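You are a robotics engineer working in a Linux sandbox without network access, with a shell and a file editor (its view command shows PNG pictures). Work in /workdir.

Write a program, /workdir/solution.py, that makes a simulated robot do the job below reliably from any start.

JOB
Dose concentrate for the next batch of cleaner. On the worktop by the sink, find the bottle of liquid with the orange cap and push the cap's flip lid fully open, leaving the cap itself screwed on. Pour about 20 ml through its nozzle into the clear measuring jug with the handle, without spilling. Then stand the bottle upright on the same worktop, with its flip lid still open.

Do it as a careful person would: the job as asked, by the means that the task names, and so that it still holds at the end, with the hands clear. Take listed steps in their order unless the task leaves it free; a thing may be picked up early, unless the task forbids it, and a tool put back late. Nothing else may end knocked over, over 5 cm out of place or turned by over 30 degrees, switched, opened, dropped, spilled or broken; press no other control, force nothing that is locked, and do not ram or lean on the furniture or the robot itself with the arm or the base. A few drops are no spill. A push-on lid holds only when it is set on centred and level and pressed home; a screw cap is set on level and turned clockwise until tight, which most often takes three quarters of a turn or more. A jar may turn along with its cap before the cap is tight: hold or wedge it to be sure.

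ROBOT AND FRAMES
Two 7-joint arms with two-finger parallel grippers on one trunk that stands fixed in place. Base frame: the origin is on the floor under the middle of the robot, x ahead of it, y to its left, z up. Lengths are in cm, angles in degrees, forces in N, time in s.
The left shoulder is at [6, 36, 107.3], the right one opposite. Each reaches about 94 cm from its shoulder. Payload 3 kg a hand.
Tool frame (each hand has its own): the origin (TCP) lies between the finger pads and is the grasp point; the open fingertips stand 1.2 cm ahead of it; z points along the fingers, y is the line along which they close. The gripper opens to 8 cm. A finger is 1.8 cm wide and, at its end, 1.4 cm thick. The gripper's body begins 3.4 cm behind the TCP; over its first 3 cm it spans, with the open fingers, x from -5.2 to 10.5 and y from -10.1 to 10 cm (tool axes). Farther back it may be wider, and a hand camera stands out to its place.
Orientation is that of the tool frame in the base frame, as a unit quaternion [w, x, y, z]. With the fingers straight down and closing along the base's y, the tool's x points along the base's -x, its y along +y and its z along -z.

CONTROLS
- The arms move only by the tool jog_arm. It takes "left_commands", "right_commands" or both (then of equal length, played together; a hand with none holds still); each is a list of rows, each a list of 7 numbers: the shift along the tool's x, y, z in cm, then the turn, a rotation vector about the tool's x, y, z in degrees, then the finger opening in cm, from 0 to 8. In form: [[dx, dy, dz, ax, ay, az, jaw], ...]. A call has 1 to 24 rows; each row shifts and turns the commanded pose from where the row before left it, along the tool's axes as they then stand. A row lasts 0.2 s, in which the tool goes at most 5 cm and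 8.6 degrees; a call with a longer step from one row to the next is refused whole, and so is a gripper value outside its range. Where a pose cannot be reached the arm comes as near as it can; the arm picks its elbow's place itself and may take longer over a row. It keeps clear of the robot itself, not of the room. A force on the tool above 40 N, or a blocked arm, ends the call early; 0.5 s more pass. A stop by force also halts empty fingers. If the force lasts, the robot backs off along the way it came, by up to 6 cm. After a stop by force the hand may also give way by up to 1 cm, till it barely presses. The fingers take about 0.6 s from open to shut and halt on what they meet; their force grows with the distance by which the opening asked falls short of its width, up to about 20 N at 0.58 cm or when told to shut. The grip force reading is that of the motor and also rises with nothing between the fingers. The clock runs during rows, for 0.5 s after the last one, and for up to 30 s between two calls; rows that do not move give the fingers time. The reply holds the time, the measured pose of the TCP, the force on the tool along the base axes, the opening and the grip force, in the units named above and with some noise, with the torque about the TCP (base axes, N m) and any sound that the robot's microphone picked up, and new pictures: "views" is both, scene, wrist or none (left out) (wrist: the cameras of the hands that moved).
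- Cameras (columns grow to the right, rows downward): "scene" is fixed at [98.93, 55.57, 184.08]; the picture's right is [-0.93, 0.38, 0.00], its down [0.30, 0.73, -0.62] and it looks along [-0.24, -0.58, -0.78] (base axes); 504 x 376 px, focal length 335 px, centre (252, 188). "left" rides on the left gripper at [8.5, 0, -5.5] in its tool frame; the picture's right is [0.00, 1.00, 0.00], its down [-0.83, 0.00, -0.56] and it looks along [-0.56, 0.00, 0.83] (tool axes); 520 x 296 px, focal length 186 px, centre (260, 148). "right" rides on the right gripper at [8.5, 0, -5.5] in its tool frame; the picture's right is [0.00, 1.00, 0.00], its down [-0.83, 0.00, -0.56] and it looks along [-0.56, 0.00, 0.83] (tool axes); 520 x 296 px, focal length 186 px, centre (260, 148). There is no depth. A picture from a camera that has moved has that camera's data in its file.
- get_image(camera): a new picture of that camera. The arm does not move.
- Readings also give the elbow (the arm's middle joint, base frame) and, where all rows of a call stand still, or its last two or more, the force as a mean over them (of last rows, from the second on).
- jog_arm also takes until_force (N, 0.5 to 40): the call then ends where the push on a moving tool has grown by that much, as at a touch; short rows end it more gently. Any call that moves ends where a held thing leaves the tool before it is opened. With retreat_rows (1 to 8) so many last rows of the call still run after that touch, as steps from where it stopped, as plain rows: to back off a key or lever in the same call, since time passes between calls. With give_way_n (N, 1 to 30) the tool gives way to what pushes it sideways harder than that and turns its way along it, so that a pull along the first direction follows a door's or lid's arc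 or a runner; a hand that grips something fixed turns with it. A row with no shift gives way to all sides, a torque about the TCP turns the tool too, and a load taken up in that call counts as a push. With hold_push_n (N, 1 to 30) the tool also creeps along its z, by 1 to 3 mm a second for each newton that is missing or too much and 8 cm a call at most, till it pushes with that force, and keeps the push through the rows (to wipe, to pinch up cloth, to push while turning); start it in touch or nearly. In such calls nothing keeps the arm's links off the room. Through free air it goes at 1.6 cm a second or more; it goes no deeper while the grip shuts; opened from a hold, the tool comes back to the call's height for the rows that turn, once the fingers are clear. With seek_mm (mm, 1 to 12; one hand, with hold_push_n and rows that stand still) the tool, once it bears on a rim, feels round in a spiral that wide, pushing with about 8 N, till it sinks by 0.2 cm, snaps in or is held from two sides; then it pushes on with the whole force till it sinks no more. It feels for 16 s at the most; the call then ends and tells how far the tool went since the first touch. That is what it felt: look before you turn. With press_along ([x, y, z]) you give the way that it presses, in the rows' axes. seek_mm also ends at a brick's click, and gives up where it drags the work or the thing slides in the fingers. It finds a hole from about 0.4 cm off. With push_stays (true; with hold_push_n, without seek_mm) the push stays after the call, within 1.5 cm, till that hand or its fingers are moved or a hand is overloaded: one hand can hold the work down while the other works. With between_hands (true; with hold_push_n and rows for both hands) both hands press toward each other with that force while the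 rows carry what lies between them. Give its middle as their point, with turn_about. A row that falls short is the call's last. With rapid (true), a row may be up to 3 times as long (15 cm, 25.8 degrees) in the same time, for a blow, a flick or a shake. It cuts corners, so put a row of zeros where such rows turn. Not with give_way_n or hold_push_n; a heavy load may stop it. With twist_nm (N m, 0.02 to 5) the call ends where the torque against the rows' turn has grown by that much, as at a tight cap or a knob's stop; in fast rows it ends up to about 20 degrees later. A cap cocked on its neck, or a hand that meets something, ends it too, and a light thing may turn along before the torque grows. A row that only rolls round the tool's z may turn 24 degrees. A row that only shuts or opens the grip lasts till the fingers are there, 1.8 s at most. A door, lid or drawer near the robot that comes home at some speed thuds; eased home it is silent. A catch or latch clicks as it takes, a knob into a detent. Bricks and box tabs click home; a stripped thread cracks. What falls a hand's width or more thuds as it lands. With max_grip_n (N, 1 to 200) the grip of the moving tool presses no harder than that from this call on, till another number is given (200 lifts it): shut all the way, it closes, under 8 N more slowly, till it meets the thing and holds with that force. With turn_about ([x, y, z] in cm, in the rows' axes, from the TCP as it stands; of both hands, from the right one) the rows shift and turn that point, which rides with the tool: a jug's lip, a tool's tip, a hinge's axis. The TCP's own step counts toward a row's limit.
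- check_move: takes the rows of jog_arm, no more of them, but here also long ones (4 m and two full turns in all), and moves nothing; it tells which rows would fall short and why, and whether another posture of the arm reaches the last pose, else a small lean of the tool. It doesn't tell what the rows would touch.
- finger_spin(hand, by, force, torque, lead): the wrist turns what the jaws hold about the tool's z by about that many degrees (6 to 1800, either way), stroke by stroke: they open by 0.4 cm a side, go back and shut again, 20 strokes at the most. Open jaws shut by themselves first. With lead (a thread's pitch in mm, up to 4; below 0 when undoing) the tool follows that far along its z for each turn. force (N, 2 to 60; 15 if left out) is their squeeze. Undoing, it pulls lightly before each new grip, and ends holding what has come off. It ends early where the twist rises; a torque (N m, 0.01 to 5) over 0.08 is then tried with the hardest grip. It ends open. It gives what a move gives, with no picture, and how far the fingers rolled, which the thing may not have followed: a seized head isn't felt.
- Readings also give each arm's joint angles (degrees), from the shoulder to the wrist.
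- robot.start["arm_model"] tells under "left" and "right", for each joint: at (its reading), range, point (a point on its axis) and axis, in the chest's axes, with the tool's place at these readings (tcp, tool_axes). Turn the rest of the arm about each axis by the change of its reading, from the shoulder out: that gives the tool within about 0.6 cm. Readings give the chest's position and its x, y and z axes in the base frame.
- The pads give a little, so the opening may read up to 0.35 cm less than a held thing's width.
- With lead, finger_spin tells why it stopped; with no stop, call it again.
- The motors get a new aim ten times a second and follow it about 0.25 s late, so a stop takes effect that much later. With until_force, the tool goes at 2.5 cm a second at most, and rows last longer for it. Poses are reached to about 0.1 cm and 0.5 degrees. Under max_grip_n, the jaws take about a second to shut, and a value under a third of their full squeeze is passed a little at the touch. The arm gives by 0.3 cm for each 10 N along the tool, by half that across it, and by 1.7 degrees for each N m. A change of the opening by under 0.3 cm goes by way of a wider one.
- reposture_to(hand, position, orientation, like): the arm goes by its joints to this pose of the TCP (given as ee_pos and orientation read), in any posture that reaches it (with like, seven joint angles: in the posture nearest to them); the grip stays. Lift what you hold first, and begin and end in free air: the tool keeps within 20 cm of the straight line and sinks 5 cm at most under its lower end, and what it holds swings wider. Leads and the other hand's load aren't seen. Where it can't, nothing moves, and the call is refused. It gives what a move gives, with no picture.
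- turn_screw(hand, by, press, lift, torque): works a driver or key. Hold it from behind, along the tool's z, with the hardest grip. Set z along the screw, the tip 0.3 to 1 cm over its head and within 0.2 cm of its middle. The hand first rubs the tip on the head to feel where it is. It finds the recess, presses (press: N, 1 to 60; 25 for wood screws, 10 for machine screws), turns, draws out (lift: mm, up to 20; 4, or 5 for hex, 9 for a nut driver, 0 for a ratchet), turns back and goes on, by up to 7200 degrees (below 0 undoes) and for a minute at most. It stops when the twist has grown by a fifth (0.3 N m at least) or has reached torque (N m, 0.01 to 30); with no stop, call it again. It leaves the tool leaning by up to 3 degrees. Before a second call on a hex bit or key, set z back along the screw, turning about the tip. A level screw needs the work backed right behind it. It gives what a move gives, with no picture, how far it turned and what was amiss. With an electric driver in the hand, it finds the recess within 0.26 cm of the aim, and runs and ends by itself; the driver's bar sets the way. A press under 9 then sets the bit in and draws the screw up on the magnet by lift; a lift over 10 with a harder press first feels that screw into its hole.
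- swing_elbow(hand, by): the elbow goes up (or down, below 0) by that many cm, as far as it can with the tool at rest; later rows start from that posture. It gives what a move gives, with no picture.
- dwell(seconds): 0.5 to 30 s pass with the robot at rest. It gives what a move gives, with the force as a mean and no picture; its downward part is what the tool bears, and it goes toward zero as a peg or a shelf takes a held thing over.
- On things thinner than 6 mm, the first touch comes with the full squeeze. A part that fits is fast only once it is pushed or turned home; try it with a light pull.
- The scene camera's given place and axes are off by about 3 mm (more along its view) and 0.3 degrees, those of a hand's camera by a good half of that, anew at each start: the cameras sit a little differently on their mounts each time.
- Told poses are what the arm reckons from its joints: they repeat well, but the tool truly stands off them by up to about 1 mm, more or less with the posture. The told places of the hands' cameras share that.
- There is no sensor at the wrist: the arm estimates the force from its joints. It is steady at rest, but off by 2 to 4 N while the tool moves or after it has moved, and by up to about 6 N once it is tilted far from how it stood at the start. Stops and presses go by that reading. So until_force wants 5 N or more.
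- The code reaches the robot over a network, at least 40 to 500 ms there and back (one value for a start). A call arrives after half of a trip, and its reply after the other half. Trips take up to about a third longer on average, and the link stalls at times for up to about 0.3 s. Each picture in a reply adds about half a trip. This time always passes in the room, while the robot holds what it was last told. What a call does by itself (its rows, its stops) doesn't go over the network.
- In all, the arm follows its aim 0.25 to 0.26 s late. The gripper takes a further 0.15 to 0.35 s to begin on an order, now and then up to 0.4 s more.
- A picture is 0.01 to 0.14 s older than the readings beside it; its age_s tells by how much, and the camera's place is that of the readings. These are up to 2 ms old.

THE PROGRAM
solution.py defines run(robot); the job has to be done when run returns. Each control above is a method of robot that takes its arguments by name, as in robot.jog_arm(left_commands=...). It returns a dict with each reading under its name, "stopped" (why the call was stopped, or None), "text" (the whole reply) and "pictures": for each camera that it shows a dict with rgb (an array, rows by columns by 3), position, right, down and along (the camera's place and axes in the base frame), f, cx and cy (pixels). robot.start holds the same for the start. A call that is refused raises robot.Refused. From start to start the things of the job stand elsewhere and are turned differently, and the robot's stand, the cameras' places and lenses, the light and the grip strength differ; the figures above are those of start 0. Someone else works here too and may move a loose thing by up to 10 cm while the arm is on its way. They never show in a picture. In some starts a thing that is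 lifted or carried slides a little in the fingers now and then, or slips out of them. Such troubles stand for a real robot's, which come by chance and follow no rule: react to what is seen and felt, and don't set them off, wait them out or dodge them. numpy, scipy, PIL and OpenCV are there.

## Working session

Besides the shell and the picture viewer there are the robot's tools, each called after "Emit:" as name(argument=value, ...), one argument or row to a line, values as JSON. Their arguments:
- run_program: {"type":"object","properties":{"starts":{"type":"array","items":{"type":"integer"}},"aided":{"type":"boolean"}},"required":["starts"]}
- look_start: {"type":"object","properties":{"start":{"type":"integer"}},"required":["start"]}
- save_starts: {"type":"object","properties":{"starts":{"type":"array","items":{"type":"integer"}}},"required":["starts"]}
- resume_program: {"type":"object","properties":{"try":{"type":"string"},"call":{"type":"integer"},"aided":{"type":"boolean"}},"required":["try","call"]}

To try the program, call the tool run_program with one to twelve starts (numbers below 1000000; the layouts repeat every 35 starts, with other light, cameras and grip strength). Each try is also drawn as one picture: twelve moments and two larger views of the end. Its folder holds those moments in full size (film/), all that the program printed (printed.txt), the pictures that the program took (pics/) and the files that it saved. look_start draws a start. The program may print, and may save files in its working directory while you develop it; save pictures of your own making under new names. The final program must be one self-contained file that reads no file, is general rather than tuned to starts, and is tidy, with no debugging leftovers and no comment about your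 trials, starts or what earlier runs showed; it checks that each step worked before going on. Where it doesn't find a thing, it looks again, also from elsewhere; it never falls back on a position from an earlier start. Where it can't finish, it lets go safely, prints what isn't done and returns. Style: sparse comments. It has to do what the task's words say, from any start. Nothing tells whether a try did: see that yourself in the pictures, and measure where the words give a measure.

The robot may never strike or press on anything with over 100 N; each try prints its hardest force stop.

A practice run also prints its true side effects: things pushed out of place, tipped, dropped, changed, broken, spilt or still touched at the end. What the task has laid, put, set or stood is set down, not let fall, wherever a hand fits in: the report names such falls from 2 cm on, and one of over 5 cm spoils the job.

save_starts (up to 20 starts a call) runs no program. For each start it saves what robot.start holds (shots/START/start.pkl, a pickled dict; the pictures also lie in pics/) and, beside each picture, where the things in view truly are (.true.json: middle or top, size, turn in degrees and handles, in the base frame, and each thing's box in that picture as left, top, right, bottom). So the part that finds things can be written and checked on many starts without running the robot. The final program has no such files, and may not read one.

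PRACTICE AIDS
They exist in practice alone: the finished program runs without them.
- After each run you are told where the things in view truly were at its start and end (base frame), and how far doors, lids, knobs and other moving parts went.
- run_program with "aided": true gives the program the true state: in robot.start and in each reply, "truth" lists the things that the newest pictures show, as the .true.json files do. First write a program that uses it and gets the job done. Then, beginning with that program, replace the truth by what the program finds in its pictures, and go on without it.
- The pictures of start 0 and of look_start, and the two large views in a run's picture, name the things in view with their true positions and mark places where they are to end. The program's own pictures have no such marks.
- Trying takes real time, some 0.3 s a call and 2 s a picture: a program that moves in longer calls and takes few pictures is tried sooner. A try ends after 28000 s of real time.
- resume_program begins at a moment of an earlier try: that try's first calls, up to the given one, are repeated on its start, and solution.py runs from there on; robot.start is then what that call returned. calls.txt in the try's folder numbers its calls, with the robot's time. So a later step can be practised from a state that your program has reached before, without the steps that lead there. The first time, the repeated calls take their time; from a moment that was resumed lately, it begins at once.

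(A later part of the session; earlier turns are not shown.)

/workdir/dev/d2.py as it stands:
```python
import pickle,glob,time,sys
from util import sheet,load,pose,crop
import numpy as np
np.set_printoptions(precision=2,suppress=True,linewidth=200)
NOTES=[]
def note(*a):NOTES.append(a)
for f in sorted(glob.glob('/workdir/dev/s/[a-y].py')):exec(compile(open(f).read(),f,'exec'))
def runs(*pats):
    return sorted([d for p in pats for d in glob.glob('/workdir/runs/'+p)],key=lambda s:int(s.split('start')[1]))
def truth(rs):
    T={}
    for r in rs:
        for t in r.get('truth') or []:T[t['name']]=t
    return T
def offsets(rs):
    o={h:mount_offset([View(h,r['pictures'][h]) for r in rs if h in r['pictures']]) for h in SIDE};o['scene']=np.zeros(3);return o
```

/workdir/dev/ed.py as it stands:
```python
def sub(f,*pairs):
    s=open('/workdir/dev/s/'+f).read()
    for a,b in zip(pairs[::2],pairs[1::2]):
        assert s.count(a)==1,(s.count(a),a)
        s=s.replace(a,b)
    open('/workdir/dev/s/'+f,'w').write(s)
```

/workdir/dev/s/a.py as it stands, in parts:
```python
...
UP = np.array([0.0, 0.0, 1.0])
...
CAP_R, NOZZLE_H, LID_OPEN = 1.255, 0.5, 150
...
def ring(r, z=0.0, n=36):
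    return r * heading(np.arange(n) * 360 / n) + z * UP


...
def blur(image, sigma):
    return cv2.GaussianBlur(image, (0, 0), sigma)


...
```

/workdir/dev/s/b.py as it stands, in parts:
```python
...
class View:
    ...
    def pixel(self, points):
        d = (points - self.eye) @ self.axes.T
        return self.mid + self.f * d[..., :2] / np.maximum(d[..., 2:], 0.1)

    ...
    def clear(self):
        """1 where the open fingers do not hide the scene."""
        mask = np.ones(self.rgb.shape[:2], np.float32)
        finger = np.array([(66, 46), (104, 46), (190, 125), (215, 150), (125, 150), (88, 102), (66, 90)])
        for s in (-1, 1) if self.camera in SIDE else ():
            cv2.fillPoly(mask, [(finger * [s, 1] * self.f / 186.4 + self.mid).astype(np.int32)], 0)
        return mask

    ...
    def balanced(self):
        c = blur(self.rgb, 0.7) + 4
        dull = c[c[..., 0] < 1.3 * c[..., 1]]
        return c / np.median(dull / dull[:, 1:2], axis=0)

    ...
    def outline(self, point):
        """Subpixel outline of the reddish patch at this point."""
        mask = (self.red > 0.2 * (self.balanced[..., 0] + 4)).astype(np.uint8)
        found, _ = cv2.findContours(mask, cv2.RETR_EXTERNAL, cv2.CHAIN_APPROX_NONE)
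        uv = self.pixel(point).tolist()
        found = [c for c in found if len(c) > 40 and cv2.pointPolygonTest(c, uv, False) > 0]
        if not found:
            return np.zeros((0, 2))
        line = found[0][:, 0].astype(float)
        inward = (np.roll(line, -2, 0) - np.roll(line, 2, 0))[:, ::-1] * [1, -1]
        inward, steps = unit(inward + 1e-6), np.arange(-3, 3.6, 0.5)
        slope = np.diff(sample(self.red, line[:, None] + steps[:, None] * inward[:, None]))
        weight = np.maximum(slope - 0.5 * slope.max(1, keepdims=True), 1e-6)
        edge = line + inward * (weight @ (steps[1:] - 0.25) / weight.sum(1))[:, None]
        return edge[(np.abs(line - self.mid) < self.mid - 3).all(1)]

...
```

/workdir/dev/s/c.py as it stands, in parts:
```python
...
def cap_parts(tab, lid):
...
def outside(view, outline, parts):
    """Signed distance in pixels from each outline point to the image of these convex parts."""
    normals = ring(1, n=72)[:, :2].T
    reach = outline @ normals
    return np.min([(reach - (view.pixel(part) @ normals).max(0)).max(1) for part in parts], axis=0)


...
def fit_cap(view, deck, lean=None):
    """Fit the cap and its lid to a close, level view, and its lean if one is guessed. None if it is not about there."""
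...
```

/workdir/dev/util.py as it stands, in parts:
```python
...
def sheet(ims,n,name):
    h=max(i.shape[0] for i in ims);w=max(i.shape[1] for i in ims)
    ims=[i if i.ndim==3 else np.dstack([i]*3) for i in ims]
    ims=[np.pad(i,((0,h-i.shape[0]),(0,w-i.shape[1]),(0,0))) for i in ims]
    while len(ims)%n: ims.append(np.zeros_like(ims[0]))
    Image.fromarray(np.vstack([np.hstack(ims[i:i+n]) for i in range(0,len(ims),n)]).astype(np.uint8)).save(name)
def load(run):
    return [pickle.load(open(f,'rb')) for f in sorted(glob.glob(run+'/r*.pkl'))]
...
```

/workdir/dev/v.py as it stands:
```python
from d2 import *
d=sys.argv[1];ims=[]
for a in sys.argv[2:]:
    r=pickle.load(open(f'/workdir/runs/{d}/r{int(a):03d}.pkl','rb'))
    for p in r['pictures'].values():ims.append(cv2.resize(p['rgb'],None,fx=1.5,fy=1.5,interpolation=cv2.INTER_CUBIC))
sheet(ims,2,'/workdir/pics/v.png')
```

Emit:
run_program(
  starts=[16,17,18,19,38,39,41,43,44,46,48,35],
  aided=true,
)

```text
start 16: the program ran to its end; ended at 313 s after 167 calls; force stops 0; side effects: none; picture: runs/037_start16/film.png
truly, at the start (base frame, cm): flip lid of the concentrate bottle middle [81.7, -18.7, 107.3], turned to -0.0 degrees (shut 0.0, open 150.0); concentrate bottle middle [81.7, -18.7, 98.8], turned -174.0 degrees; measuring jug middle [81.4, -1.7, 98.2], turned -75.0 degrees; right sink unit worktop top [85.8, -14.2, 91.0], turned -90.0 degrees; orange cap middle [81.7, -18.7, 106.3], turned -174.0 degrees; batch pad middle [72.0, -31.0, 91.4], turned -90.0 degrees
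truly, at the end (base frame, cm): flip lid of the concentrate bottle middle [64.9, -7.2, 107.0], turned to 150.0 degrees (shut 0.0, open 150.0); concentrate bottle middle [63.6, -4.9, 98.8], turned -151.0 degrees; measuring jug middle [81.4, -1.7, 98.2], turned -75.0 degrees; right sink unit worktop top [85.8, -14.2, 91.0], turned -90.0 degrees; orange cap middle [63.6, -4.9, 106.3], turned -151.0 degrees; batch pad middle [72.0, -31.0, 91.4], turned -90.0 degrees; stirring paddle middle [91.0, -19.9, 100.1], turned 0.0 degrees
truly, parts that move: flip lid of the concentrate bottle turns from 0 (shut) to 150 (open) degrees: -0 at the start, -0 to 150 on the way, 150 at the end; flip lid of the empty stock bottle turns from 0 (shut) to 150 (open) degrees: -0 at the start, -0 to -0 on the way, -0 at the end
Done: 20.0 ml poured, and the bottle stands with its lid at 150 degrees.

start 17: the program ran to its end; ended at 411 s after 228 calls; force stops 0; side effects: none; picture: runs/037_start17/film.png
truly, at the start (base frame, cm): flip lid of the concentrate bottle middle [78.0, -18.8, 107.3], turned to -0.0 degrees (shut 0.0, open 150.0); concentrate bottle middle [78.0, -18.8, 98.8], turned -96.0 degrees; measuring jug middle [66.1, -5.0, 98.2], turned -165.0 degrees; right sink unit worktop top [85.8, -14.2, 91.0], turned -90.0 degrees; orange cap middle [78.0, -18.8, 106.3], turned -96.0 degrees
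truly, at the end (base frame, cm): flip lid of the concentrate bottle middle [79.1, -21.3, 107.0], turned to 150.0 degrees (shut 0.0, open 150.0); concentrate bottle middle [78.2, -18.8, 98.8], turned -159.0 degrees; measuring jug middle [66.1, -5.0, 98.2], turned -165.0 degrees; right sink unit worktop top [85.8, -14.2, 91.0], turned -90.0 degrees; orange cap middle [78.2, -18.8, 106.3], turned -159.0 degrees; batch pad middle [72.0, -31.0, 91.4], turned -90.0 degrees; stirring paddle middle [91.0, -22.1, 100.1], turned 0.0 degrees; steel pot middle [91.0, -20.1, 96.5], turned 0.0 degrees
truly, parts that move: flip lid of the concentrate bottle turns from 0 (shut) to 150 (open) degrees: -0 at the start, -0 to 150 on the way, 150 at the end; flip lid of the empty stock bottle turns from 0 (shut) to 150 (open) degrees: -0 at the start, -0 to -0 on the way, -0 at the end
Done: 20.0 ml poured, and the bottle stands with its lid at 150 degrees.

start 18: the program ran to its end; ended at 408 s after 225 calls; force stops 0; side effects: none; picture: runs/037_start18/film.png
truly, at the start (base frame, cm): flip lid of the concentrate bottle middle [82.1, -7.5, 107.3], turned to -0.0 degrees (shut 0.0, open 150.0); concentrate bottle middle [82.1, -7.5, 98.8], turned 8.0 degrees; measuring jug middle [84.5, 10.0, 98.2], turned 148.0 degrees; right sink unit worktop top [95.8, -9.2, 91.0], turned -90.0 degrees
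truly, at the end (base frame, cm): flip lid of the concentrate bottle middle [71.9, -0.3, 107.0], turned to 150.0 degrees (shut 0.0, open 150.0); concentrate bottle middle [71.9, -2.9, 98.8], turned 0.0 degrees; measuring jug middle [84.5, 10.0, 98.2], turned 148.0 degrees; right sink unit worktop top [95.8, -9.2, 91.0], turned -90.0 degrees; orange cap middle [71.9, -2.9, 106.3], turned 0.0 degrees; batch pad middle [82.0, -26.0, 91.4], turned -90.0 degrees
truly, parts that move: flip lid of the concentrate bottle turns from 0 (shut) to 150 (open) degrees: -0 at the start, -0 to 150 on the way, 150 at the end; top right sink unit drawer slides from 0 (shut) to 475 (open) mm: 0 at the start, 0 to 0 on the way, 0 at the end; flip lid of the empty stock bottle turns from 0 (shut) to 150 (open) degrees: -0 at the start, -0 to -0 on the way, -0 at the end; second right sink unit drawer slides from 0 (shut) to 475 (open) mm: 0 at the start, 0 to 0 on the way, 0 at the end; tap spout turns from 0 (shut) to 60 (open) degrees: 0 at the start, 0 to 0 on the way, 0 at the end; tap lever turns from 0 (shut) to 40 (open) degrees: 0 at the start, 0 to 0 on the way, 0 at the end
Done: 18.2 ml poured, and the bottle stands with its lid at 151 degrees.

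start 19: the program ran to its end; ended at 430 s after 273 calls; force stops 0; side effects: none; picture: runs/037_start19/film.png
truly, at the start (base frame, cm): flip lid of the concentrate bottle middle [77.6, -8.4, 107.3], turned to -0.0 degrees (shut 0.0, open 150.0); concentrate bottle middle [77.6, -8.4, 98.8], turned 156.0 degrees; measuring jug middle [79.4, 18.9, 98.2], turned 48.0 degrees; right sink unit worktop top [90.8, -4.2, 91.0], turned -90.0 degrees
truly, at the end (base frame, cm): flip lid of the concentrate bottle middle [66.5, 5.3, 107.0], turned to 150.0 degrees (shut 0.0, open 150.0); concentrate bottle middle [66.7, 2.6, 98.8], turned 5.0 degrees; measuring jug middle [79.4, 18.9, 98.2], turned 49.0 degrees; right sink unit worktop top [90.8, -4.2, 91.0], turned -90.0 degrees; orange cap middle [66.7, 2.6, 106.3], turned 5.0 degrees; batch pad middle [77.0, -21.0, 91.4], turned -90.0 degrees
truly, parts that move: flip lid of the concentrate bottle turns from 0 (shut) to 150 (open) degrees: -0 at the start, -0 to 150 on the way, 150 at the end; flip lid of the empty stock bottle turns from 0 (shut) to 150 (open) degrees: -0 at the start, -0 to -0 on the way, -0 at the end; top right sink unit drawer slides from 0 (shut) to 475 (open) mm: 0 at the start, 0 to 0 on the way, 0 at the end; second right sink unit drawer slides from 0 (shut) to 475 (open) mm: 0 at the start, 0 to 0 on the way, 0 at the end; tap spout turns from 0 (shut) to 60 (open) degrees: 0 at the start, 0 to 0 on the way, 0 at the end; tap lever turns from 0 (shut) to 40 (open) degrees: 0 at the start, 0 to 0 on the way, 0 at the end
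Trouble: the left hand fell short.
Done: 20.4 ml poured, and the bottle stands with its lid at 150 degrees.

start 38: the program ran to its end; ended at 299 s after 170 calls; force stops 0; side effects: none; picture: runs/037_start38/film.png
truly, at the start (base frame, cm): flip lid of the concentrate bottle middle [79.2, -11.8, 107.3], turned to -0.0 degrees (shut 0.0, open 150.0); concentrate bottle middle [79.2, -11.8, 98.8], turned -142.0 degrees; measuring jug middle [66.6, -0.5, 98.2], turned 92.0 degrees; right sink unit worktop top [90.8, -14.2, 91.0], turned -90.0 degrees
truly, at the end (base frame, cm): flip lid of the concentrate bottle middle [80.9, -13.8, 107.0], turned to 150.0 degrees (shut 0.0, open 150.0); concentrate bottle middle [79.2, -11.7, 98.8], turned -142.0 degrees; measuring jug middle [66.6, -0.5, 98.2], turned 92.0 degrees; right sink unit worktop top [90.8, -14.2, 91.0], turned -90.0 degrees; orange cap middle [79.2, -11.7, 106.3], turned -142.0 degrees; batch pad middle [77.0, -31.0, 91.4], turned -90.0 degrees
truly, parts that move: flip lid of the concentrate bottle turns from 0 (shut) to 150 (open) degrees: -0 at the start, -0 to 150 on the way, 150 at the end; flip lid of the empty stock bottle turns from 0 (shut) to 150 (open) degrees: -0 at the start, -0 to -0 on the way, -0 at the end; top right sink unit drawer slides from 0 (shut) to 475 (open) mm: 0 at the start, 0 to 0 on the way, 0 at the end; second right sink unit drawer slides from 0 (shut) to 475 (open) mm: 0 at the start, 0 to 0 on the way, 0 at the end
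Done: 19.7 ml poured, and the bottle stands with its lid at 150 degrees.

start 39: the program ran to its end; ended at 384 s after 207 calls; force stops 0; side effects: none; picture: runs/037_start39/film.png
truly, at the start (base frame, cm): flip lid of the concentrate bottle middle [89.3, -17.4, 107.3], turned to -0.0 degrees (shut 0.0, open 150.0); concentrate bottle middle [89.3, -17.4, 98.8], turned 38.0 degrees; measuring jug middle [87.2, -0.9, 98.2], turned -3.0 degrees; right sink unit worktop top [95.8, -14.2, 91.0], turned -90.0 degrees
truly, at the end (base frame, cm): flip lid of the concentrate bottle middle [90.0, -20.0, 107.0], turned to 150.0 degrees (shut 0.0, open 150.0); concentrate bottle middle [89.4, -17.4, 98.8], turned -165.0 degrees; measuring jug middle [87.2, -0.9, 98.2], turned -3.0 degrees; right sink unit worktop top [95.8, -14.2, 91.0], turned -90.0 degrees; orange cap middle [89.4, -17.4, 106.3], turned -165.0 degrees; batch pad middle [82.0, -31.0, 91.4], turned -90.0 degrees
truly, parts that move: flip lid of the concentrate bottle turns from 0 (shut) to 150 (open) degrees: -0 at the start, -0 to 150 on the way, 150 at the end; flip lid of the empty stock bottle turns from 0 (shut) to 150 (open) degrees: -0 at the start, -0 to -0 on the way, -0 at the end; top right sink unit drawer slides from 0 (shut) to 475 (open) mm: 0 at the start, 0 to 0 on the way, 0 at the end; second right sink unit drawer slides from 0 (shut) to 475 (open) mm: 0 at the start, 0 to 0 on the way, 0 at the end
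Done: 21.4 ml poured, and the bottle stands with its lid at 150 degrees.

start 41: the program ran to its end; ended at 418 s after 280 calls; force stops 0; side effects: none; picture: runs/037_start41/film.png
truly, at the start (base frame, cm): flip lid of the concentrate bottle middle [77.8, -10.2, 107.3], turned to -0.0 degrees (shut 0.0, open 150.0); concentrate bottle middle [77.8, -10.2, 98.8], turned -23.0 degrees; measuring jug middle [63.7, 4.1, 98.2], turned -95.0 degrees; right sink unit worktop top [85.8, -9.2, 91.0], turned -90.0 degrees; orange cap middle [77.8, -10.2, 106.3], turned -23.0 degrees
truly, at the end (base frame, cm): flip lid of the concentrate bottle middle [63.0, -10.8, 107.3], turned to -0.0 degrees (shut 0.0, open 150.0); concentrate bottle middle [63.0, -10.8, 98.8], turned 60.0 degrees; measuring jug middle [63.7, 4.1, 98.2], turned -95.0 degrees; right sink unit worktop top [85.8, -9.2, 91.0], turned -90.0 degrees; orange cap middle [63.0, -10.8, 106.3], turned 60.0 degrees; batch pad middle [72.0, -26.0, 91.4], turned -90.0 degrees; stirring paddle middle [91.0, -14.7, 100.1], turned 0.0 degrees
truly, parts that move: flip lid of the concentrate bottle turns from 0 (shut) to 150 (open) degrees: -0 at the start, -0 to -0 on the way, -0 at the end; flip lid of the empty stock bottle turns from 0 (shut) to 150 (open) degrees: -0 at the start, -0 to -0 on the way, -0 at the end
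Trouble: the bottle does not stand where it did.
Trouble: the bottle does not stand where it did.
Trouble: the bottle does not stand where it did.
Trouble: the bottle does not stand where it did.
Trouble: the bottle does not stand where it did.
Not done: the flip lid is not fully open; 0.0 ml are poured, not about 20; the bottle was not seen standing open at the end.

start 43: the program ran to its end; ended at 406 s after 246 calls; force stops 0; side effects: none; picture: runs/037_start43/film.png
truly, at the start (base frame, cm): flip lid of the concentrate bottle middle [81.2, -16.8, 107.3], turned to -0.0 degrees (shut 0.0, open 150.0); concentrate bottle middle [81.2, -16.8, 98.8], turned -80.0 degrees; measuring jug middle [89.1, 9.8, 98.2], turned -10.0 degrees; right sink unit worktop top [90.8, -14.2, 91.0], turned -90.0 degrees; orange cap middle [81.2, -16.8, 106.3], turned -80.0 degrees
truly, at the end (base frame, cm): flip lid of the concentrate bottle middle [68.0, 2.9, 107.0], turned to 150.0 degrees (shut 0.0, open 150.0); concentrate bottle middle [66.4, 0.9, 98.8], turned -38.0 degrees; measuring jug middle [89.1, 9.8, 98.2], turned -10.0 degrees; right sink unit worktop top [90.8, -14.2, 91.0], turned -90.0 degrees; orange cap middle [66.4, 0.9, 106.3], turned -38.0 degrees; batch pad middle [77.0, -31.0, 91.4], turned -90.0 degrees; stirring paddle middle [91.3, -17.0, 100.1], turned 0.0 degrees
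truly, parts that move: flip lid of the concentrate bottle turns from 0 (shut) to 150 (open) degrees: -0 at the start, -0 to 150 on the way, 150 at the end; flip lid of the empty stock bottle turns from 0 (shut) to 150 (open) degrees: -0 at the start, -0 to -0 on the way, -0 at the end; top right sink unit drawer slides from 0 (shut) to 475 (open) mm: 0 at the start, 0 to 0 on the way, 0 at the end; second right sink unit drawer slides from 0 (shut) to 475 (open) mm: 0 at the start, 0 to 0 on the way, 0 at the end; tap spout turns from 0 (shut) to 60 (open) degrees: 0 at the start, 0 to 0 on the way, 0 at the end; tap lever turns from 0 (shut) to 40 (open) degrees: 0 at the start, 0 to 0 on the way, 0 at the end
Done: 20.3 ml poured, and the bottle stands with its lid at 150 degrees.

start 44: the program ran to its end; ended at 640 s after 370 calls; force stops 0; side effects: none; picture: runs/037_start44/film.png
truly, at the start (base frame, cm): flip lid of the concentrate bottle middle [83.3, -11.9, 107.3], turned to -0.0 degrees (shut 0.0, open 150.0); concentrate bottle middle [83.3, -11.9, 98.8], turned -78.0 degrees; measuring jug middle [88.4, 18.3, 98.2], turned -180.0 degrees; right sink unit worktop top [90.8, -9.2, 91.0], turned -90.0 degrees
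truly, at the end (base frame, cm): flip lid of the concentrate bottle middle [85.2, -9.8, 107.0], turned to 150.0 degrees (shut 0.0, open 150.0); concentrate bottle middle [83.3, -11.6, 98.8], turned -47.0 degrees; measuring jug middle [88.4, 18.3, 98.2], turned -180.0 degrees; right sink unit worktop top [90.8, -9.2, 91.0], turned -90.0 degrees; orange cap middle [83.3, -11.6, 106.3], turned -47.0 degrees; batch pad middle [77.0, -26.0, 91.4], turned -90.0 degrees
truly, parts that move: flip lid of the concentrate bottle turns from 0 (shut) to 150 (open) degrees: -0 at the start, -0 to 150 on the way, 150 at the end; flip lid of the empty stock bottle turns from 0 (shut) to 150 (open) degrees: -0 at the start, -0 to -0 on the way, -0 at the end; top right sink unit drawer slides from 0 (shut) to 475 (open) mm: 0 at the start, 0 to 0 on the way, 0 at the end; second right sink unit drawer slides from 0 (shut) to 475 (open) mm: 0 at the start, 0 to 0 on the way, 0 at the end; tap spout turns from 0 (shut) to 60 (open) degrees: 0 at the start, 0 to 0 on the way, 0 at the end; tap lever turns from 0 (shut) to 40 (open) degrees: 0 at the start, 0 to 0 on the way, 0 at the end
Trouble: the bottle has slid too far in the fingers.
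Done: 19.6 ml poured, and the bottle stands with its lid at 150 degrees.

start 46: the program ran to its end; ended at 340 s after 208 calls; force stops 0; side effects: none; picture: runs/037_start46/film.png
truly, at the start (base frame, cm): flip lid of the concentrate bottle middle [76.7, -20.2, 107.3], turned to -0.0 degrees (shut 0.0, open 150.0); concentrate bottle middle [76.7, -20.2, 98.8], turned -23.0 degrees; measuring jug middle [67.0, -4.6, 98.2], turned 72.0 degrees; right sink unit worktop top [90.8, -14.2, 91.0], turned -90.0 degrees; orange cap middle [76.7, -20.2, 106.3], turned -23.0 degrees
truly, at the end (base frame, cm): flip lid of the concentrate bottle middle [77.5, -22.8, 107.0], turned to 150.0 degrees (shut 0.0, open 150.0); concentrate bottle middle [76.7, -20.2, 98.8], turned -162.0 degrees; measuring jug middle [67.0, -4.6, 98.2], turned 72.0 degrees; right sink unit worktop top [90.8, -14.2, 91.0], turned -90.0 degrees; orange cap middle [76.7, -20.2, 106.3], turned -162.0 degrees; batch pad middle [77.0, -31.0, 91.4], turned -90.0 degrees
truly, parts that move: flip lid of the concentrate bottle turns from 0 (shut) to 150 (open) degrees: -0 at the start, -0 to 150 on the way, 150 at the end; flip lid of the empty stock bottle turns from 0 (shut) to 150 (open) degrees: -0 at the start, -0 to -0 on the way, -0 at the end; top right sink unit drawer slides from 0 (shut) to 475 (open) mm: 0 at the start, 0 to 0 on the way, 0 at the end; second right sink unit drawer slides from 0 (shut) to 475 (open) mm: 0 at the start, 0 to 0 on the way, 0 at the end
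Done: 19.9 ml poured, and the bottle stands with its lid at 151 degrees.

start 48: the program ran to its end; ended at 387 s after 245 calls; force stops 0; side effects: none; picture: runs/037_start48/film.png
truly, at the start (base frame, cm): flip lid of the concentrate bottle middle [81.5, -11.7, 107.3], turned to -0.0 degrees (shut 0.0, open 150.0); concentrate bottle middle [81.5, -11.7, 98.8], turned -30.0 degrees; measuring jug middle [91.9, 10.9, 98.2], turned -69.0 degrees; right sink unit worktop top [90.8, -14.2, 91.0], turned -90.0 degrees
truly, at the end (base frame, cm): flip lid of the concentrate bottle middle [67.2, 2.7, 107.0], turned to 150.0 degrees (shut 0.0, open 150.0); concentrate bottle middle [65.5, 0.6, 98.8], turned -39.0 degrees; measuring jug middle [91.9, 10.9, 98.2], turned -69.0 degrees; right sink unit worktop top [90.8, -14.2, 91.0], turned -90.0 degrees; orange cap middle [65.5, 0.6, 106.3], turned -39.0 degrees; batch pad middle [77.0, -31.0, 91.4], turned -90.0 degrees; stirring paddle middle [91.9, -17.0, 100.1], turned 0.0 degrees
truly, parts that move: flip lid of the concentrate bottle turns from 0 (shut) to 150 (open) degrees: -0 at the start, -0 to 150 on the way, 150 at the end; flip lid of the empty stock bottle turns from 0 (shut) to 150 (open) degrees: -0 at the start, -0 to -0 on the way, -0 at the end; top right sink unit drawer slides from 0 (shut) to 475 (open) mm: 0 at the start, 0 to 0 on the way, 0 at the end; second right sink unit drawer slides from 0 (shut) to 475 (open) mm: 0 at the start, 0 to 0 on the way, 0 at the end; tap spout turns from 0 (shut) to 60 (open) degrees: 0 at the start, 0 to 0 on the way, 0 at the end; tap lever turns from 0 (shut) to 40 (open) degrees: 0 at the start, 0 to 0 on the way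, 0 at the end
Done: 21.3 ml poured, and the bottle stands with its lid at 151 degrees.

start 35: the program ran to its end; ended at 331 s after 186 calls; force stops 0; side effects: none; picture: runs/037_start35/film.png
truly, at the start (base frame, cm): flip lid of the concentrate bottle middle [70.1, -14.5, 107.3], turned to -0.0 degrees (shut 0.0, open 150.0); concentrate bottle middle [70.1, -14.5, 98.8], turned 118.0 degrees; measuring jug middle [88.2, 0.6, 98.2], turned -166.0 degrees; right sink unit worktop top [85.8, -9.2, 91.0], turned -90.0 degrees; orange cap middle [70.1, -14.5, 106.3], turned 118.0 degrees; batch pad middle [72.0, -26.0, 91.4], turned -90.0 degrees
truly, at the end (base frame, cm): flip lid of the concentrate bottle middle [71.1, -16.9, 107.0], turned to 150.0 degrees (shut 0.0, open 150.0); concentrate bottle middle [70.1, -14.4, 98.8], turned -159.0 degrees; measuring jug middle [88.2, 0.6, 98.2], turned -166.0 degrees; right sink unit worktop top [85.8, -9.2, 91.0], turned -90.0 degrees; orange cap middle [70.1, -14.4, 106.3], turned -159.0 degrees; batch pad middle [72.0, -26.0, 91.4], turned -90.0 degrees; stirring paddle middle [91.0, -17.3, 100.1], turned 0.0 degrees
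truly, parts that move: flip lid of the concentrate bottle turns from 0 (shut) to 150 (open) degrees: -0 at the start, -0 to 150 on the way, 150 at the end; flip lid of the empty stock bottle turns from 0 (shut) to 150 (open) degrees: -0 at the start, -0 to -0 on the way, -0 at the end
Done: 19.3 ml poured, and the bottle stands with its lid at 150 degrees.
```

```bash
cd /workdir/dev; grep -B3 "^TROUBLE" ../runs/037_start41/log.txt | cut -c1-130; echo; grep -B6 "^TROUBLE" ../runs/037_start19/log.txt | cut -c1-260; echo; grep -B12 "^TROUBLE" ../runs/037_start44/log.txt | cut -c1-130
```

```text
  > 57 86.3 jog_ r [ 63.6 -11.2 100.5] q [-52  57  69 114  52  52  51] el 122 F [-1.5, -1.0, 3.5] w 6.22
   T orange cap [63.6, -11.0, 106.3] tab -69.0 tilt 0
cap [ 63.42 -11.48 107.15  53.35 128.12   0.  ] 467.99 3.39 False
TROUBLE the bottle does not stand where it did
--
  > 112 165.3 jog_ r [ 63.5 -11.1 100.5] q [-52  56  69 114  53  52  50] el 122 F [-1.7, -0.7, 4.3] w 6.22
   T orange cap [63.4, -11.0, 106.3] tab -69.0 tilt 0
cap [ 63.34 -10.99 106.79  -7.5  188.63   0.  ] 531.14 2.52 True
TROUBLE the bottle does not stand where it did
--
  > 171 250.9 jog_ r [ 63.2 -11.1 100.5] q [-60  63  82 125 124  22 -14] el 120 F [-2.0, -1.2, 2.5] w 7.99
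  > 172 254.8 jog_ r [ 63.4 -11.  100.5] q [-53  58  70 115  51  51  51] el 122 F [-2.6, -0.4, 3.2] w 7.99
cap [ 63.2  -11.01 106.78  -2.61 178.49   0.  ] 436.58 3.91 True
TROUBLE the bottle does not stand where it did
--
  > 223 331.8 jog_ r [ 63.1 -11.1 100.5] q [-52  56  68 115  54  53  50] el 123 F [-2.6, -1.2, 4.9] w 6.19
   T orange cap [63.1, -11.0, 106.3] tab -70.0 tilt 0
cap [ 63.   -10.97 106.76  -3.3  183.17   0.  ] 553.13 2.11 True
TROUBLE the bottle does not stand where it did
--
  > 274 407.3 jog_ r [ 63.  -10.9 100.5] q [-52  55  68 115  54  53  50] el 123 F [-2.1, -0.3, 8.9] w 6.32
   T orange cap [63.0, -10.7, 106.3] tab -30.0 tilt 0
cap [ 62.92 -11.11 107.1  -13.02 200.12   0.  ] 557.28 3.03 True
TROUBLE the bottle does not stand where it did

home [ 77.62  -8.42 106.74] 3.21 1.4
check left hand would fall short: row 1 (row 1: joint 3, 5 at its end (1 is at the shoulder); short by 16.5 cm and 4.0 degrees; another posture of the arm reaches the last pose)
cap [  0.17  -0.     7.87 315.79 149.86  -0.43] 705.52 0.16 False
   # left hand out of reach, approached as far as the arm can: row 5 (row 5: joint 3, 5 at its end (1 is at the shoulder); short by 0.3 cm and 1.0 degrees)
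  > 212 340.4 jog_ l [ 66.8   2.7 100.8] q [-137  -20  163  122  164   54   15] el 134 F [1.6, 2.5, -2.2] w 6.14
   T orange cap [66.9, 2.5, 108.2] tab -85.0 tilt 0
TROUBLE the left hand fell short

vessel [89.82 17.91 90.86] 0.47 0.24
vessel [98.72 -9.99 90.86] 1.11 0.44
  > 227 397.9 jog_ l [ 92.1  30.5 110. ] q [ 2 40  2 76  9 15 73] el 126 F [5.6, 1.9, -3.8] w 6.31
   T orange cap [90.7, 22.1, 109.1] tab -101.0 tilt 94
cap [  0.37  -0.04   8.84 304.43 148.98  -0.14] 178.59 0.37 False
  > 229 402.0 jog_ l [ 91.5  26.9 114.7] q [ 39  47 -48  77 -21  11  93] el 125 F [3.5, 2.1, -1.0] w 6.31
   T orange cap [90.6, 21.4, 107.5] tab -98.0 tilt 140
   T orange cap [90.6, 21.3, 107.5] tab -98.0 tilt 140
cap [  0.44  -0.05   9.47 270.34   0.    -0.14] -0.0 0.22 False
cap [ -2.61  -0.17   7.75 175.21  30.74  -0.14] 57.6 2.11 False
cap [ -2.64  -0.16   7.6  241.79  40.4   -0.14] 126.46 3.06 False
cap [ -0.51  -0.18   6.23  -2.7  141.6    8.59] 1613.72 2.72 False
TROUBLE the bottle has slid too far in the fingers
```

```bash
cd /workdir/dev; python v.py 037_start41 58 275; cp ../pics/v.png ../pics/v1.png; python v.py 037_start44 228 230; python -c "
import cv2,numpy as np
cv2.imwrite('/workdir/pics/v.png',np.vstack([cv2.imread('/workdir/pics/v1.png'),cv2.imread('/workdir/pics/v.png')]))"
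```

```text
(no output)
```

View /workdir/pics/v.png

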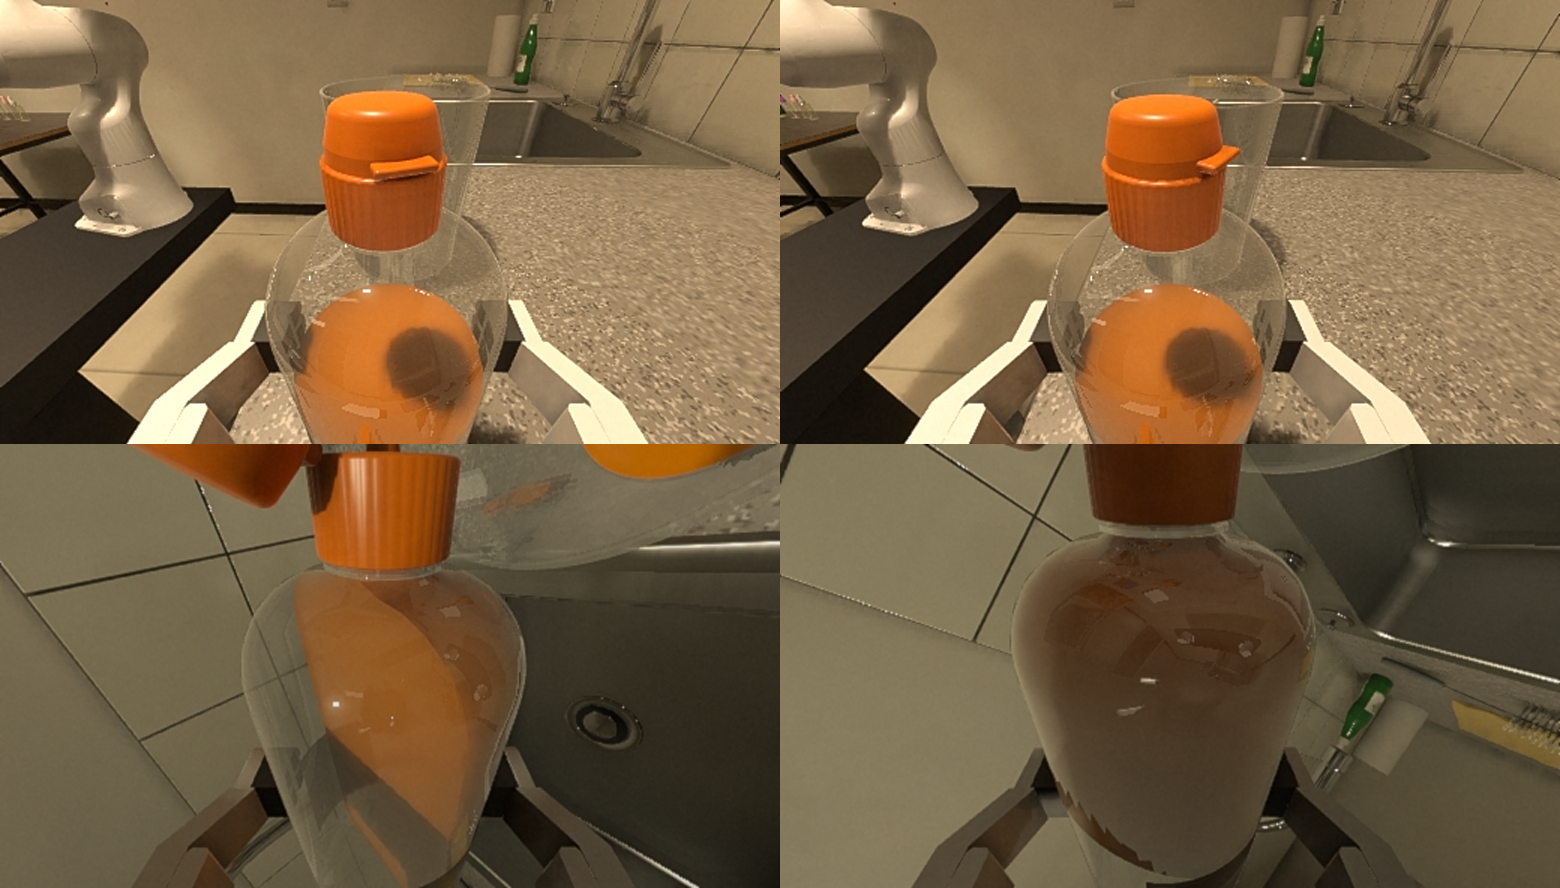

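```bash
cd /workdir/dev; cat d2.py; cat > t22.py <<'EOF'
from d2 import *
ims=[]
for c in (58,275):
    r=pickle.load(open(f'/workdir/runs/037_start41/r{c:03d}.pkl','rb'))
    v=View('right',r['pictures']['right'],r['offset']['right'])
    ratio=v.red/(v.balanced[...,0]+4)
    c0=blur(v.rgb,0.7)+4
    dull=c0[...,0]<1.3*c0[...,1]
    print(dull.mean(),np.median(c0[dull]/c0[dull][:,1:2],axis=0), np.percentile(c0[...,0]/c0[...,1],[5,25,50,75,90]))
    im=v.rgb.astype(np.uint8).copy()
    im[ratio>0.2]=(im[ratio>0.2]*0.5+[0,0,127]).astype(np.uint8)
    ims.append(cv2.resize(im,None,fx=1.5,fy=1.5,interpolation=cv2.INTER_NEAREST))
    print(v.rgb[60:76,255].astype(int).tolist(), ratio[60:76,255].round(2))
sheet(ims,2,'/workdir/pics/v.png')
EOF
python t22.py
```

```text
import pickle,glob,time,sys
from util import sheet,load,pose,crop
import numpy as np
np.set_printoptions(precision=2,suppress=True,linewidth=200)
NOTES=[]
def note(*a):NOTES.append(a)
for f in sorted(glob.glob('/workdir/dev/s/[a-y].py')):exec(compile(open(f).read(),f,'exec'))
def runs(*pats):
    return sorted([d for p in pats for d in glob.glob('/workdir/runs/'+p)],key=lambda s:int(s.split('start')[1]))
def truth(rs):
    T={}
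    for r in rs:
        for t in r.get('truth') or []:T[t['name']]=t
    return T
def offsets(rs):
    o={h:mount_offset([View(h,r['pictures'][h]) for r in rs if h in r['pictures']]) for h in SIDE};o['scene']=np.zeros(3);return o
0.853566787941788 [1.19 1.   0.74] [1.15 1.18 1.19 1.21 1.59]
[[201, 137, 79], [247, 160, 79], [253, 153, 57], [255, 150, 49], [254, 146, 44], [254, 145, 41], [255, 146, 39], [255, 145, 38], [255, 145, 39], [255, 143, 37], [255, 141, 35], [253, 139, 32], [249, 136, 31], [249, 139, 44], [255, 156, 73], [255, 176, 101]] [0.27 0.35 0.43 0.47 0.49 0.5  0.51 0.52 0.52 0.53 0.54 0.54 0.54 0.49 0.38 0.3 ]
0.8544113825363825 [1.19 1.   0.73] [1.15 1.18 1.19 1.21 1.59]
[[135, 111, 78], [137, 106, 69], [156, 103, 52], [242, 158, 85], [251, 146, 57], [255, 144, 48], [255, 142, 44], [253, 139, 40], [254, 138, 38], [255, 139, 37], [255, 137, 36], [254, 135, 33], [255, 134, 32], [255, 134, 32], [255, 134, 33], [250, 132, 35]] [0.04 0.14 0.28 0.34 0.43 0.48 0.51 0.52 0.53 0.54 0.54 0.55 0.56 0.56 0.56 0.53]
```

View /workdir/pics/v.png

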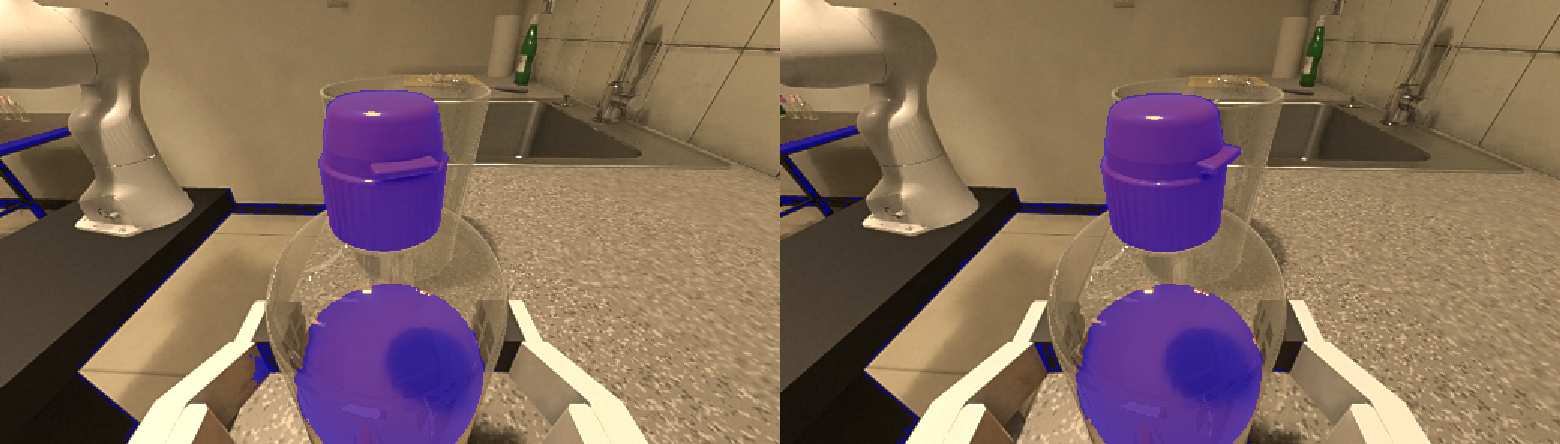

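```bash
cd /workdir/dev; grep -B12 -m1 "^TROUBLE" ../runs/037_start41/log.txt | cut -c1-110; cat > t22.py <<'EOF'
from d2 import *
for c,g in ((58,[63.6,-11.0,106.8]),(275,[63,-10.9,106.8])):
    r=pickle.load(open(f'/workdir/runs/037_start41/r{c:03d}.pkl','rb'))
    v=View('right',r['pictures']['right'],r['offset']['right']); g=np.array(g)
    print(r['offset']['right'], v.f)
    o=v.outline(g-0.6*UP); print(len(o), o.min(0), o.max(0), v.pixel(g + ring(CAP_R, -2))[:, 1].max())
    for d in ([0,0,0],[0.1,0,0],[0,0.15,0],[0,-0.15,0],[-0.15,0,0],[0,0,-0.1]):
        NOTES.clear(); fit_cap(v,g+d); print(d,NOTES[-1][1:])
EOF
python t22.py
```

```text
spot [ 62.71 -11.12 106.72] 3.23 right
  > 51 75.1 jog_ r [ 62.7 -11.4  98.8] q [-60  62  79 126  87  27  19] el 121 F [-1.9, -1.6, 3.0] w 7.99
   T orange cap [63.6, -11.2, 106.3] tab -108.0 tilt 0
  > 52 77.0 jog_ r [ 62.6 -11.3  98.8] q [-60  61  79 127 123  26 -14] el 121 F [-1.2, 0.2, 1.7] w 7.99
cap [ 63.51 -11.14 106.73 251.53  -0.05   0.  ] 8.47 0.14 False
  > 54 79.4 jog_ r [ 63.4 -11.2 100.4] q [-60  61  81 125 124  24 -13] el 122 F [-1.6, -0.6, 0.2] w 7.99
  > 55 81.2 jog_ r [ 63.4 -11.2 100.4] q [-60  61  81 125 124  24 -13] el 122 F [-0.7, -0.7, 0.7] w 6.22
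   T orange cap [63.5, -11.1, 106.3] tab -109.0 tilt 0
cap [ 63.41 -11.06 106.74 443.85  -0.31   0.  ] 0.0 0.14 False
  > 57 86.3 jog_ r [ 63.6 -11.2 100.5] q [-52  57  69 114  52  52  51] el 122 F [-1.5, -1.0, 3.5] w 6.22
   T orange cap [63.6, -11.0, 106.3] tab -69.0 tilt 0
cap [ 63.42 -11.48 107.15  53.35 128.12   0.  ] 467.99 3.39 False
TROUBLE the bottle does not stand where it did
[ 0.04 -0.02  0.26] 186.4
540 [154.29  60.17] [297.51 166.92] 179.744571366698
[0, 0, 0] (array([ 63.5 , -11.03, 106.78,  -3.26, 184.86,   0.  ]), np.float64(614.7382751356872), np.float64(2.1075267938104503), np.True_)
[0.1, 0, 0] (array([ 63.42, -11.48, 107.15,  53.55, 127.96,   0.  ]), np.float64(466.2322833052024), np.float64(3.3421818154669616), np.False_)
[0, 0.15, 0] (array([ 63.42, -11.48, 107.15,  53.48, 128.03,   0.  ]), np.float64(466.61671525500606), np.float64(3.391509984433938), np.False_)
[0, -0.15, 0] (array([ 63.5 , -11.03, 106.79,  -4.45, 186.4 ,   0.  ]), np.float64(609.7343699318922), np.float64(2.2594551676793513), np.True_)
[-0.15, 0, 0] (array([ 63.45, -11.32, 107.02,  51.44, 128.71,   0.  ]), np.float64(404.96937172425396), np.float64(3.3156798699155274), np.False_)
[0, 0, -0.1] (array([ 63.5 , -11.03, 106.78,  -3.24, 184.79,   0.  ]), np.float64(614.6715678634891), np.float64(2.1064422042913122), np.True_)
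[ 0.05 -0.02  0.26] 186.4
539 [157.97  62.57] [305.55 167.25] 184.56981467855815
[0, 0, 0] (array([ 62.92, -10.72, 106.76,  -7.96, 190.17,   0.  ]), np.float64(582.240537884853), np.float64(2.791940798534407), np.True_)
[0.1, 0, 0] (array([ 62.92, -11.11, 107.1 , -13.02, 200.12,   0.  ]), np.float64(557.1719703058111), np.float64(3.029916664878698), np.True_)
[0, 0.15, 0] (array([ 62.92, -11.11, 107.1 , -13.02, 200.11,   0.  ]), np.float64(557.1314958483113), np.float64(3.0333858968386664), np.True_)
[0, -0.15, 0] (array([ 62.91, -11.21, 107.19,  52.55, 129.43,   0.  ]), np.float64(461.45846704358064), np.float64(3.1803500147776234), np.False_)
[-0.15, 0, 0] (array([ 62.91, -11.21, 107.19,  52.54, 129.44,   0.  ]), np.float64(461.4750554784282), np.float64(3.176120055423482), np.False_)
[0, 0, -0.1] (array([ 62.91, -11.22, 107.19,  52.64, 129.38,   0.  ]), np.float64(462.99086778073365), np.float64(3.2193309794297207), np.False_)
```

```bash
cd /workdir/dev; nproc; cat > t23.py <<'EOF'
"""outline leaks and fit errors over saved close views"""
import os; os.environ['OMP_NUM_THREADS']=os.environ['OPENBLAS_NUM_THREADS']='1'
from d2 import *
from multiprocessing import Pool
cv2.setNumThreads(0)
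def one(f):
    r=pickle.load(open(f,'rb')); T=truth([r])
    if 'orange cap' not in T: return
    (h,p),=r['pictures'].items()
    if h=='scene': return
    v=View(h,p,r['offset'][h]); c=np.array(T['orange cap']['centre'])
    if np.linalg.norm(c-v.eye)>15: return
    uv=v.pixel(c)
    if not (0<uv[0]<519 and 0<uv[1]<295): return
    R=v.balanced[...,0]; out=[]
    for k in (0.8,4,7,10):
        n,lab=cv2.connectedComponents((v.red>0.2*R+k).astype(np.uint8)); l=lab[int(uv[1]),int(uv[0])]
        out.append(int((lab==l).sum()) if l else 0)
    y,x=int(uv[1]),int(uv[0])
    return f[14:],out,float(np.median((v.red-0.2*R)[max(y-8,0):y+8,x-8:x+8]))
if __name__=='__main__':
    fs=[f for p in sys.argv[1:] for f in sorted(glob.glob(f'/workdir/runs/{p}/r*.pkl'))]
    res=[x for x in Pool().map(one,fs) if x]
    print(len(res),'darkest',sorted((round(x[2]),x[0]) for x in res)[:6])
    for x in sorted(res,key=lambda x:x[1][3]/max(x[1][0],1))[:22]: print(x)
EOF
time python t23.py '035*' '037*' '021*'
```

```text
2
1355 darkest [(17, '035_start12/r101.pkl'), (19, '035_start15/r132.pkl'), (19, '037_start19/r079.pkl'), (21, '037_start19/r164.pkl'), (21, '037_start39/r181.pkl'), (21, '037_start46/r109.pkl')]
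('037_start44/r228.pkl', [28103, 10391, 10246, 10106], 54.50027084350586)
('037_start44/r211.pkl', [27818, 10338, 10207, 10101], 66.04551696777344)
('037_start48/r176.pkl', [30330, 29496, 14612, 14450], 65.95841217041016)
('037_start44/r332.pkl', [25827, 25055, 24351, 12475], 73.60089111328125)
('037_start48/r187.pkl', [29850, 29129, 14629, 14490], 67.53253936767578)
('037_start48/r223.pkl', [29556, 28731, 14614, 14460], 63.09258270263672)
('035_start15/r227.pkl', [28684, 14413, 14280, 14097], 69.80252075195312)
('035_start15/r199.pkl', [28774, 14458, 14322, 14169], 67.79322814941406)
('037_start48/r210.pkl', [29418, 28705, 14637, 14509], 71.91899108886719)
('035_start15/r210.pkl', [28604, 14405, 14251, 14118], 70.97364807128906)
('035_start12/r220.pkl', [28384, 27646, 26766, 14022], 71.81552124023438)
('035_start12/r174.pkl', [29850, 28896, 28036, 15027], 63.022857666015625)
('037_start17/r192.pkl', [25949, 25180, 13261, 13108], 84.71107482910156)
('021_start12/r169.pkl', [28829, 15006, 14846, 14655], 60.44072723388672)
('037_start17/r203.pkl', [25694, 24982, 13220, 13062], 82.54837036132812)
('021_start7/r117.pkl', [27031, 14048, 13908, 13768], 80.10246276855469)
('021_start5/r163.pkl', [26814, 13966, 13827, 13688], 84.10613250732422)
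('037_start19/r155.pkl', [28172, 27438, 14566, 14394], 78.52616882324219)
('037_start43/r193.pkl', [24750, 12966, 12834, 12679], 32.640663146972656)
('037_start46/r142.pkl', [32168, 31289, 16707, 16496], 78.46629333496094)
('037_start38/r146.pkl', [29299, 28623, 15319, 15081], 79.40725708007812)
('021_start7/r128.pkl', [26339, 25611, 24846, 13638], 84.12423706054688)
real	0m12.576s
user	0m12.607s
sys	0m4.280s
```

```bash
cd /workdir/dev; cat > e1.py <<'EOF'
from ed import sub
sub('b.py', "mask = (self.red > 0.2 * (self.balanced[..., 0] + 4)).astype(np.uint8)", "mask = (self.red > 0.2 * self.balanced[..., 0] + 6).astype(np.uint8)",
"""        return edge[(np.abs(line - self.mid) < self.mid - 3).all(1)]""",
"""        sharp = slope.max(1) > 0.15 * np.median(slope.max(1))
        return edge[sharp & (np.abs(line - self.mid) < self.mid - 3).all(1)]""")
EOF
cat > t24.py <<'EOF'
"""share of outline points far outside the true cap"""
import os; os.environ['OMP_NUM_THREADS']=os.environ['OPENBLAS_NUM_THREADS']='1'
from d2 import *
from multiprocessing import Pool
cv2.setNumThreads(0)
def one(f):
    r=pickle.load(open(f,'rb')); T=truth([r]); L='flip lid of the concentrate bottle'
    if 'orange cap' not in T or L not in T or T['orange cap'].get('tilt',0)>3: return
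    (h,p),=r['pictures'].items()
    if h=='scene': return
    v=View(h,p,r['offset'][h]); deck=np.array(T['orange cap']['centre'])+0.47*UP
    if np.linalg.norm(deck-v.eye)>15 or abs(v.eye[2]-deck[2])>3: return
    o=v.outline(deck-0.6*UP); o=o[o[:,1]<v.pixel(deck+ring(CAP_R,-2))[:,1].max()]
    if not len(o): return 1,f[14:],h
    e=outside(v,o,[deck+q for q in cap_parts(T['orange cap']['yaw']-90,T[L]['now'])])
    return round(float((np.abs(e)>9).mean()),2),f[14:],h
if __name__=='__main__':
    fs=[f for p in sys.argv[1:] for f in sorted(glob.glob(f'/workdir/runs/{p}/r*.pkl'))]
    res=sorted([x for x in Pool().map(one,fs) if x],reverse=True)
    print(len(res),[sum(x[0]>t for x in res) for t in (0.02,0.05,0.1,0.2)]); print(*res[:14],sep='\n')
EOF
python t24.py '035*' '037*' '021*'; python e1.py; python t24.py '035*' '037*' '021*'; python t22.py | cut -c1-100
```

```text
1053 [166, 133, 93, 47]
(1, '037_start44/r242.pkl', 'left')
(1, '037_start44/r240.pkl', 'left')
(1, '037_start44/r238.pkl', 'left')
(0.54, '037_start44/r318.pkl', 'left')
(0.53, '037_start18/r217.pkl', 'left')
(0.52, '037_start18/r219.pkl', 'left')
(0.48, '037_start41/r173.pkl', 'right')
(0.48, '037_start18/r169.pkl', 'left')
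(0.47, '037_start18/r208.pkl', 'left')
(0.45, '037_start44/r320.pkl', 'left')
(0.44, '037_start44/r183.pkl', 'left')
(0.44, '037_start18/r210.pkl', 'left')
(0.42, '037_start44/r188.pkl', 'left')
(0.4, '037_start41/r058.pkl', 'right')
1053 [126, 101, 56, 39]
(1, '037_start44/r242.pkl', 'left')
(1, '037_start44/r240.pkl', 'left')
(1, '037_start44/r238.pkl', 'left')
(0.54, '037_start44/r318.pkl', 'left')
(0.53, '037_start18/r217.pkl', 'left')
(0.52, '037_start18/r219.pkl', 'left')
(0.47, '037_start18/r169.pkl', 'left')
(0.46, '037_start44/r320.pkl', 'left')
(0.46, '037_start18/r208.pkl', 'left')
(0.44, '037_start44/r183.pkl', 'left')
(0.43, '037_start18/r210.pkl', 'left')
(0.42, '037_start44/r188.pkl', 'left')
(0.39, '037_start46/r194.pkl', 'right')
(0.38, '037_start18/r172.pkl', 'left')
[ 0.04 -0.02  0.26] 186.4
315 [212.6   60.17] [297.48 166.92] 179.744571366698
[0, 0, 0] (array([ 63.5 , -11.01, 106.77, 115.11,  -0.62,   0.  ]), np.float64(-0.3127537104018643),
[0.1, 0, 0] (array([ 63.5 , -11.01, 106.77, 476.7 ,  -0.65,   0.  ]), np.float64(-0.1606641909347601
[0, 0.15, 0] (array([ 63.5 , -11.01, 106.77,  95.11,  -0.65,   0.  ]), np.float64(0.3925813539666478
[0, -0.15, 0] (array([ 63.5 , -11.02, 106.77,  82.28,  -0.67,   0.  ]), np.float64(0.359795445304129
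[-0.15, 0, 0] (array([ 63.5 , -11.01, 106.77, 445.11,  -0.65,   0.  ]), np.float64(0.030869292803721
[0, 0, -0.1] (array([ 63.5 , -11.01, 106.77,  92.29,  -0.65,   0.  ]), np.float64(0.0856943298938475
[ 0.05 -0.02  0.26] 186.4
318 [213.96  62.57] [305.67 167.25] 184.56981467855815
[0, 0, 0] (array([ 62.92, -10.68, 106.73, 331.32,   0.5 ,   0.  ]), np.float64(45.90359697570398), n
[0.1, 0, 0] (array([ 62.92, -10.68, 106.73, 331.32,   0.5 ,   0.  ]), np.float64(45.903480802029314)
[0, 0.15, 0] (array([ 62.92, -10.68, 106.73, 331.32,   0.5 ,   0.  ]), np.float64(45.89957534317551)
[0, -0.15, 0] (array([ 62.92, -10.68, 106.73, 331.32,   0.5 ,   0.  ]), np.float64(45.90364690146413
[-0.15, 0, 0] (array([ 62.92, -10.68, 106.73, 331.32,   0.5 ,   0.  ]), np.float64(45.90355999932116
[0, 0, -0.1] (array([ 62.92, -10.68, 106.73, 331.32,   0.5 ,   0.  ]), np.float64(45.90343719142162)
```

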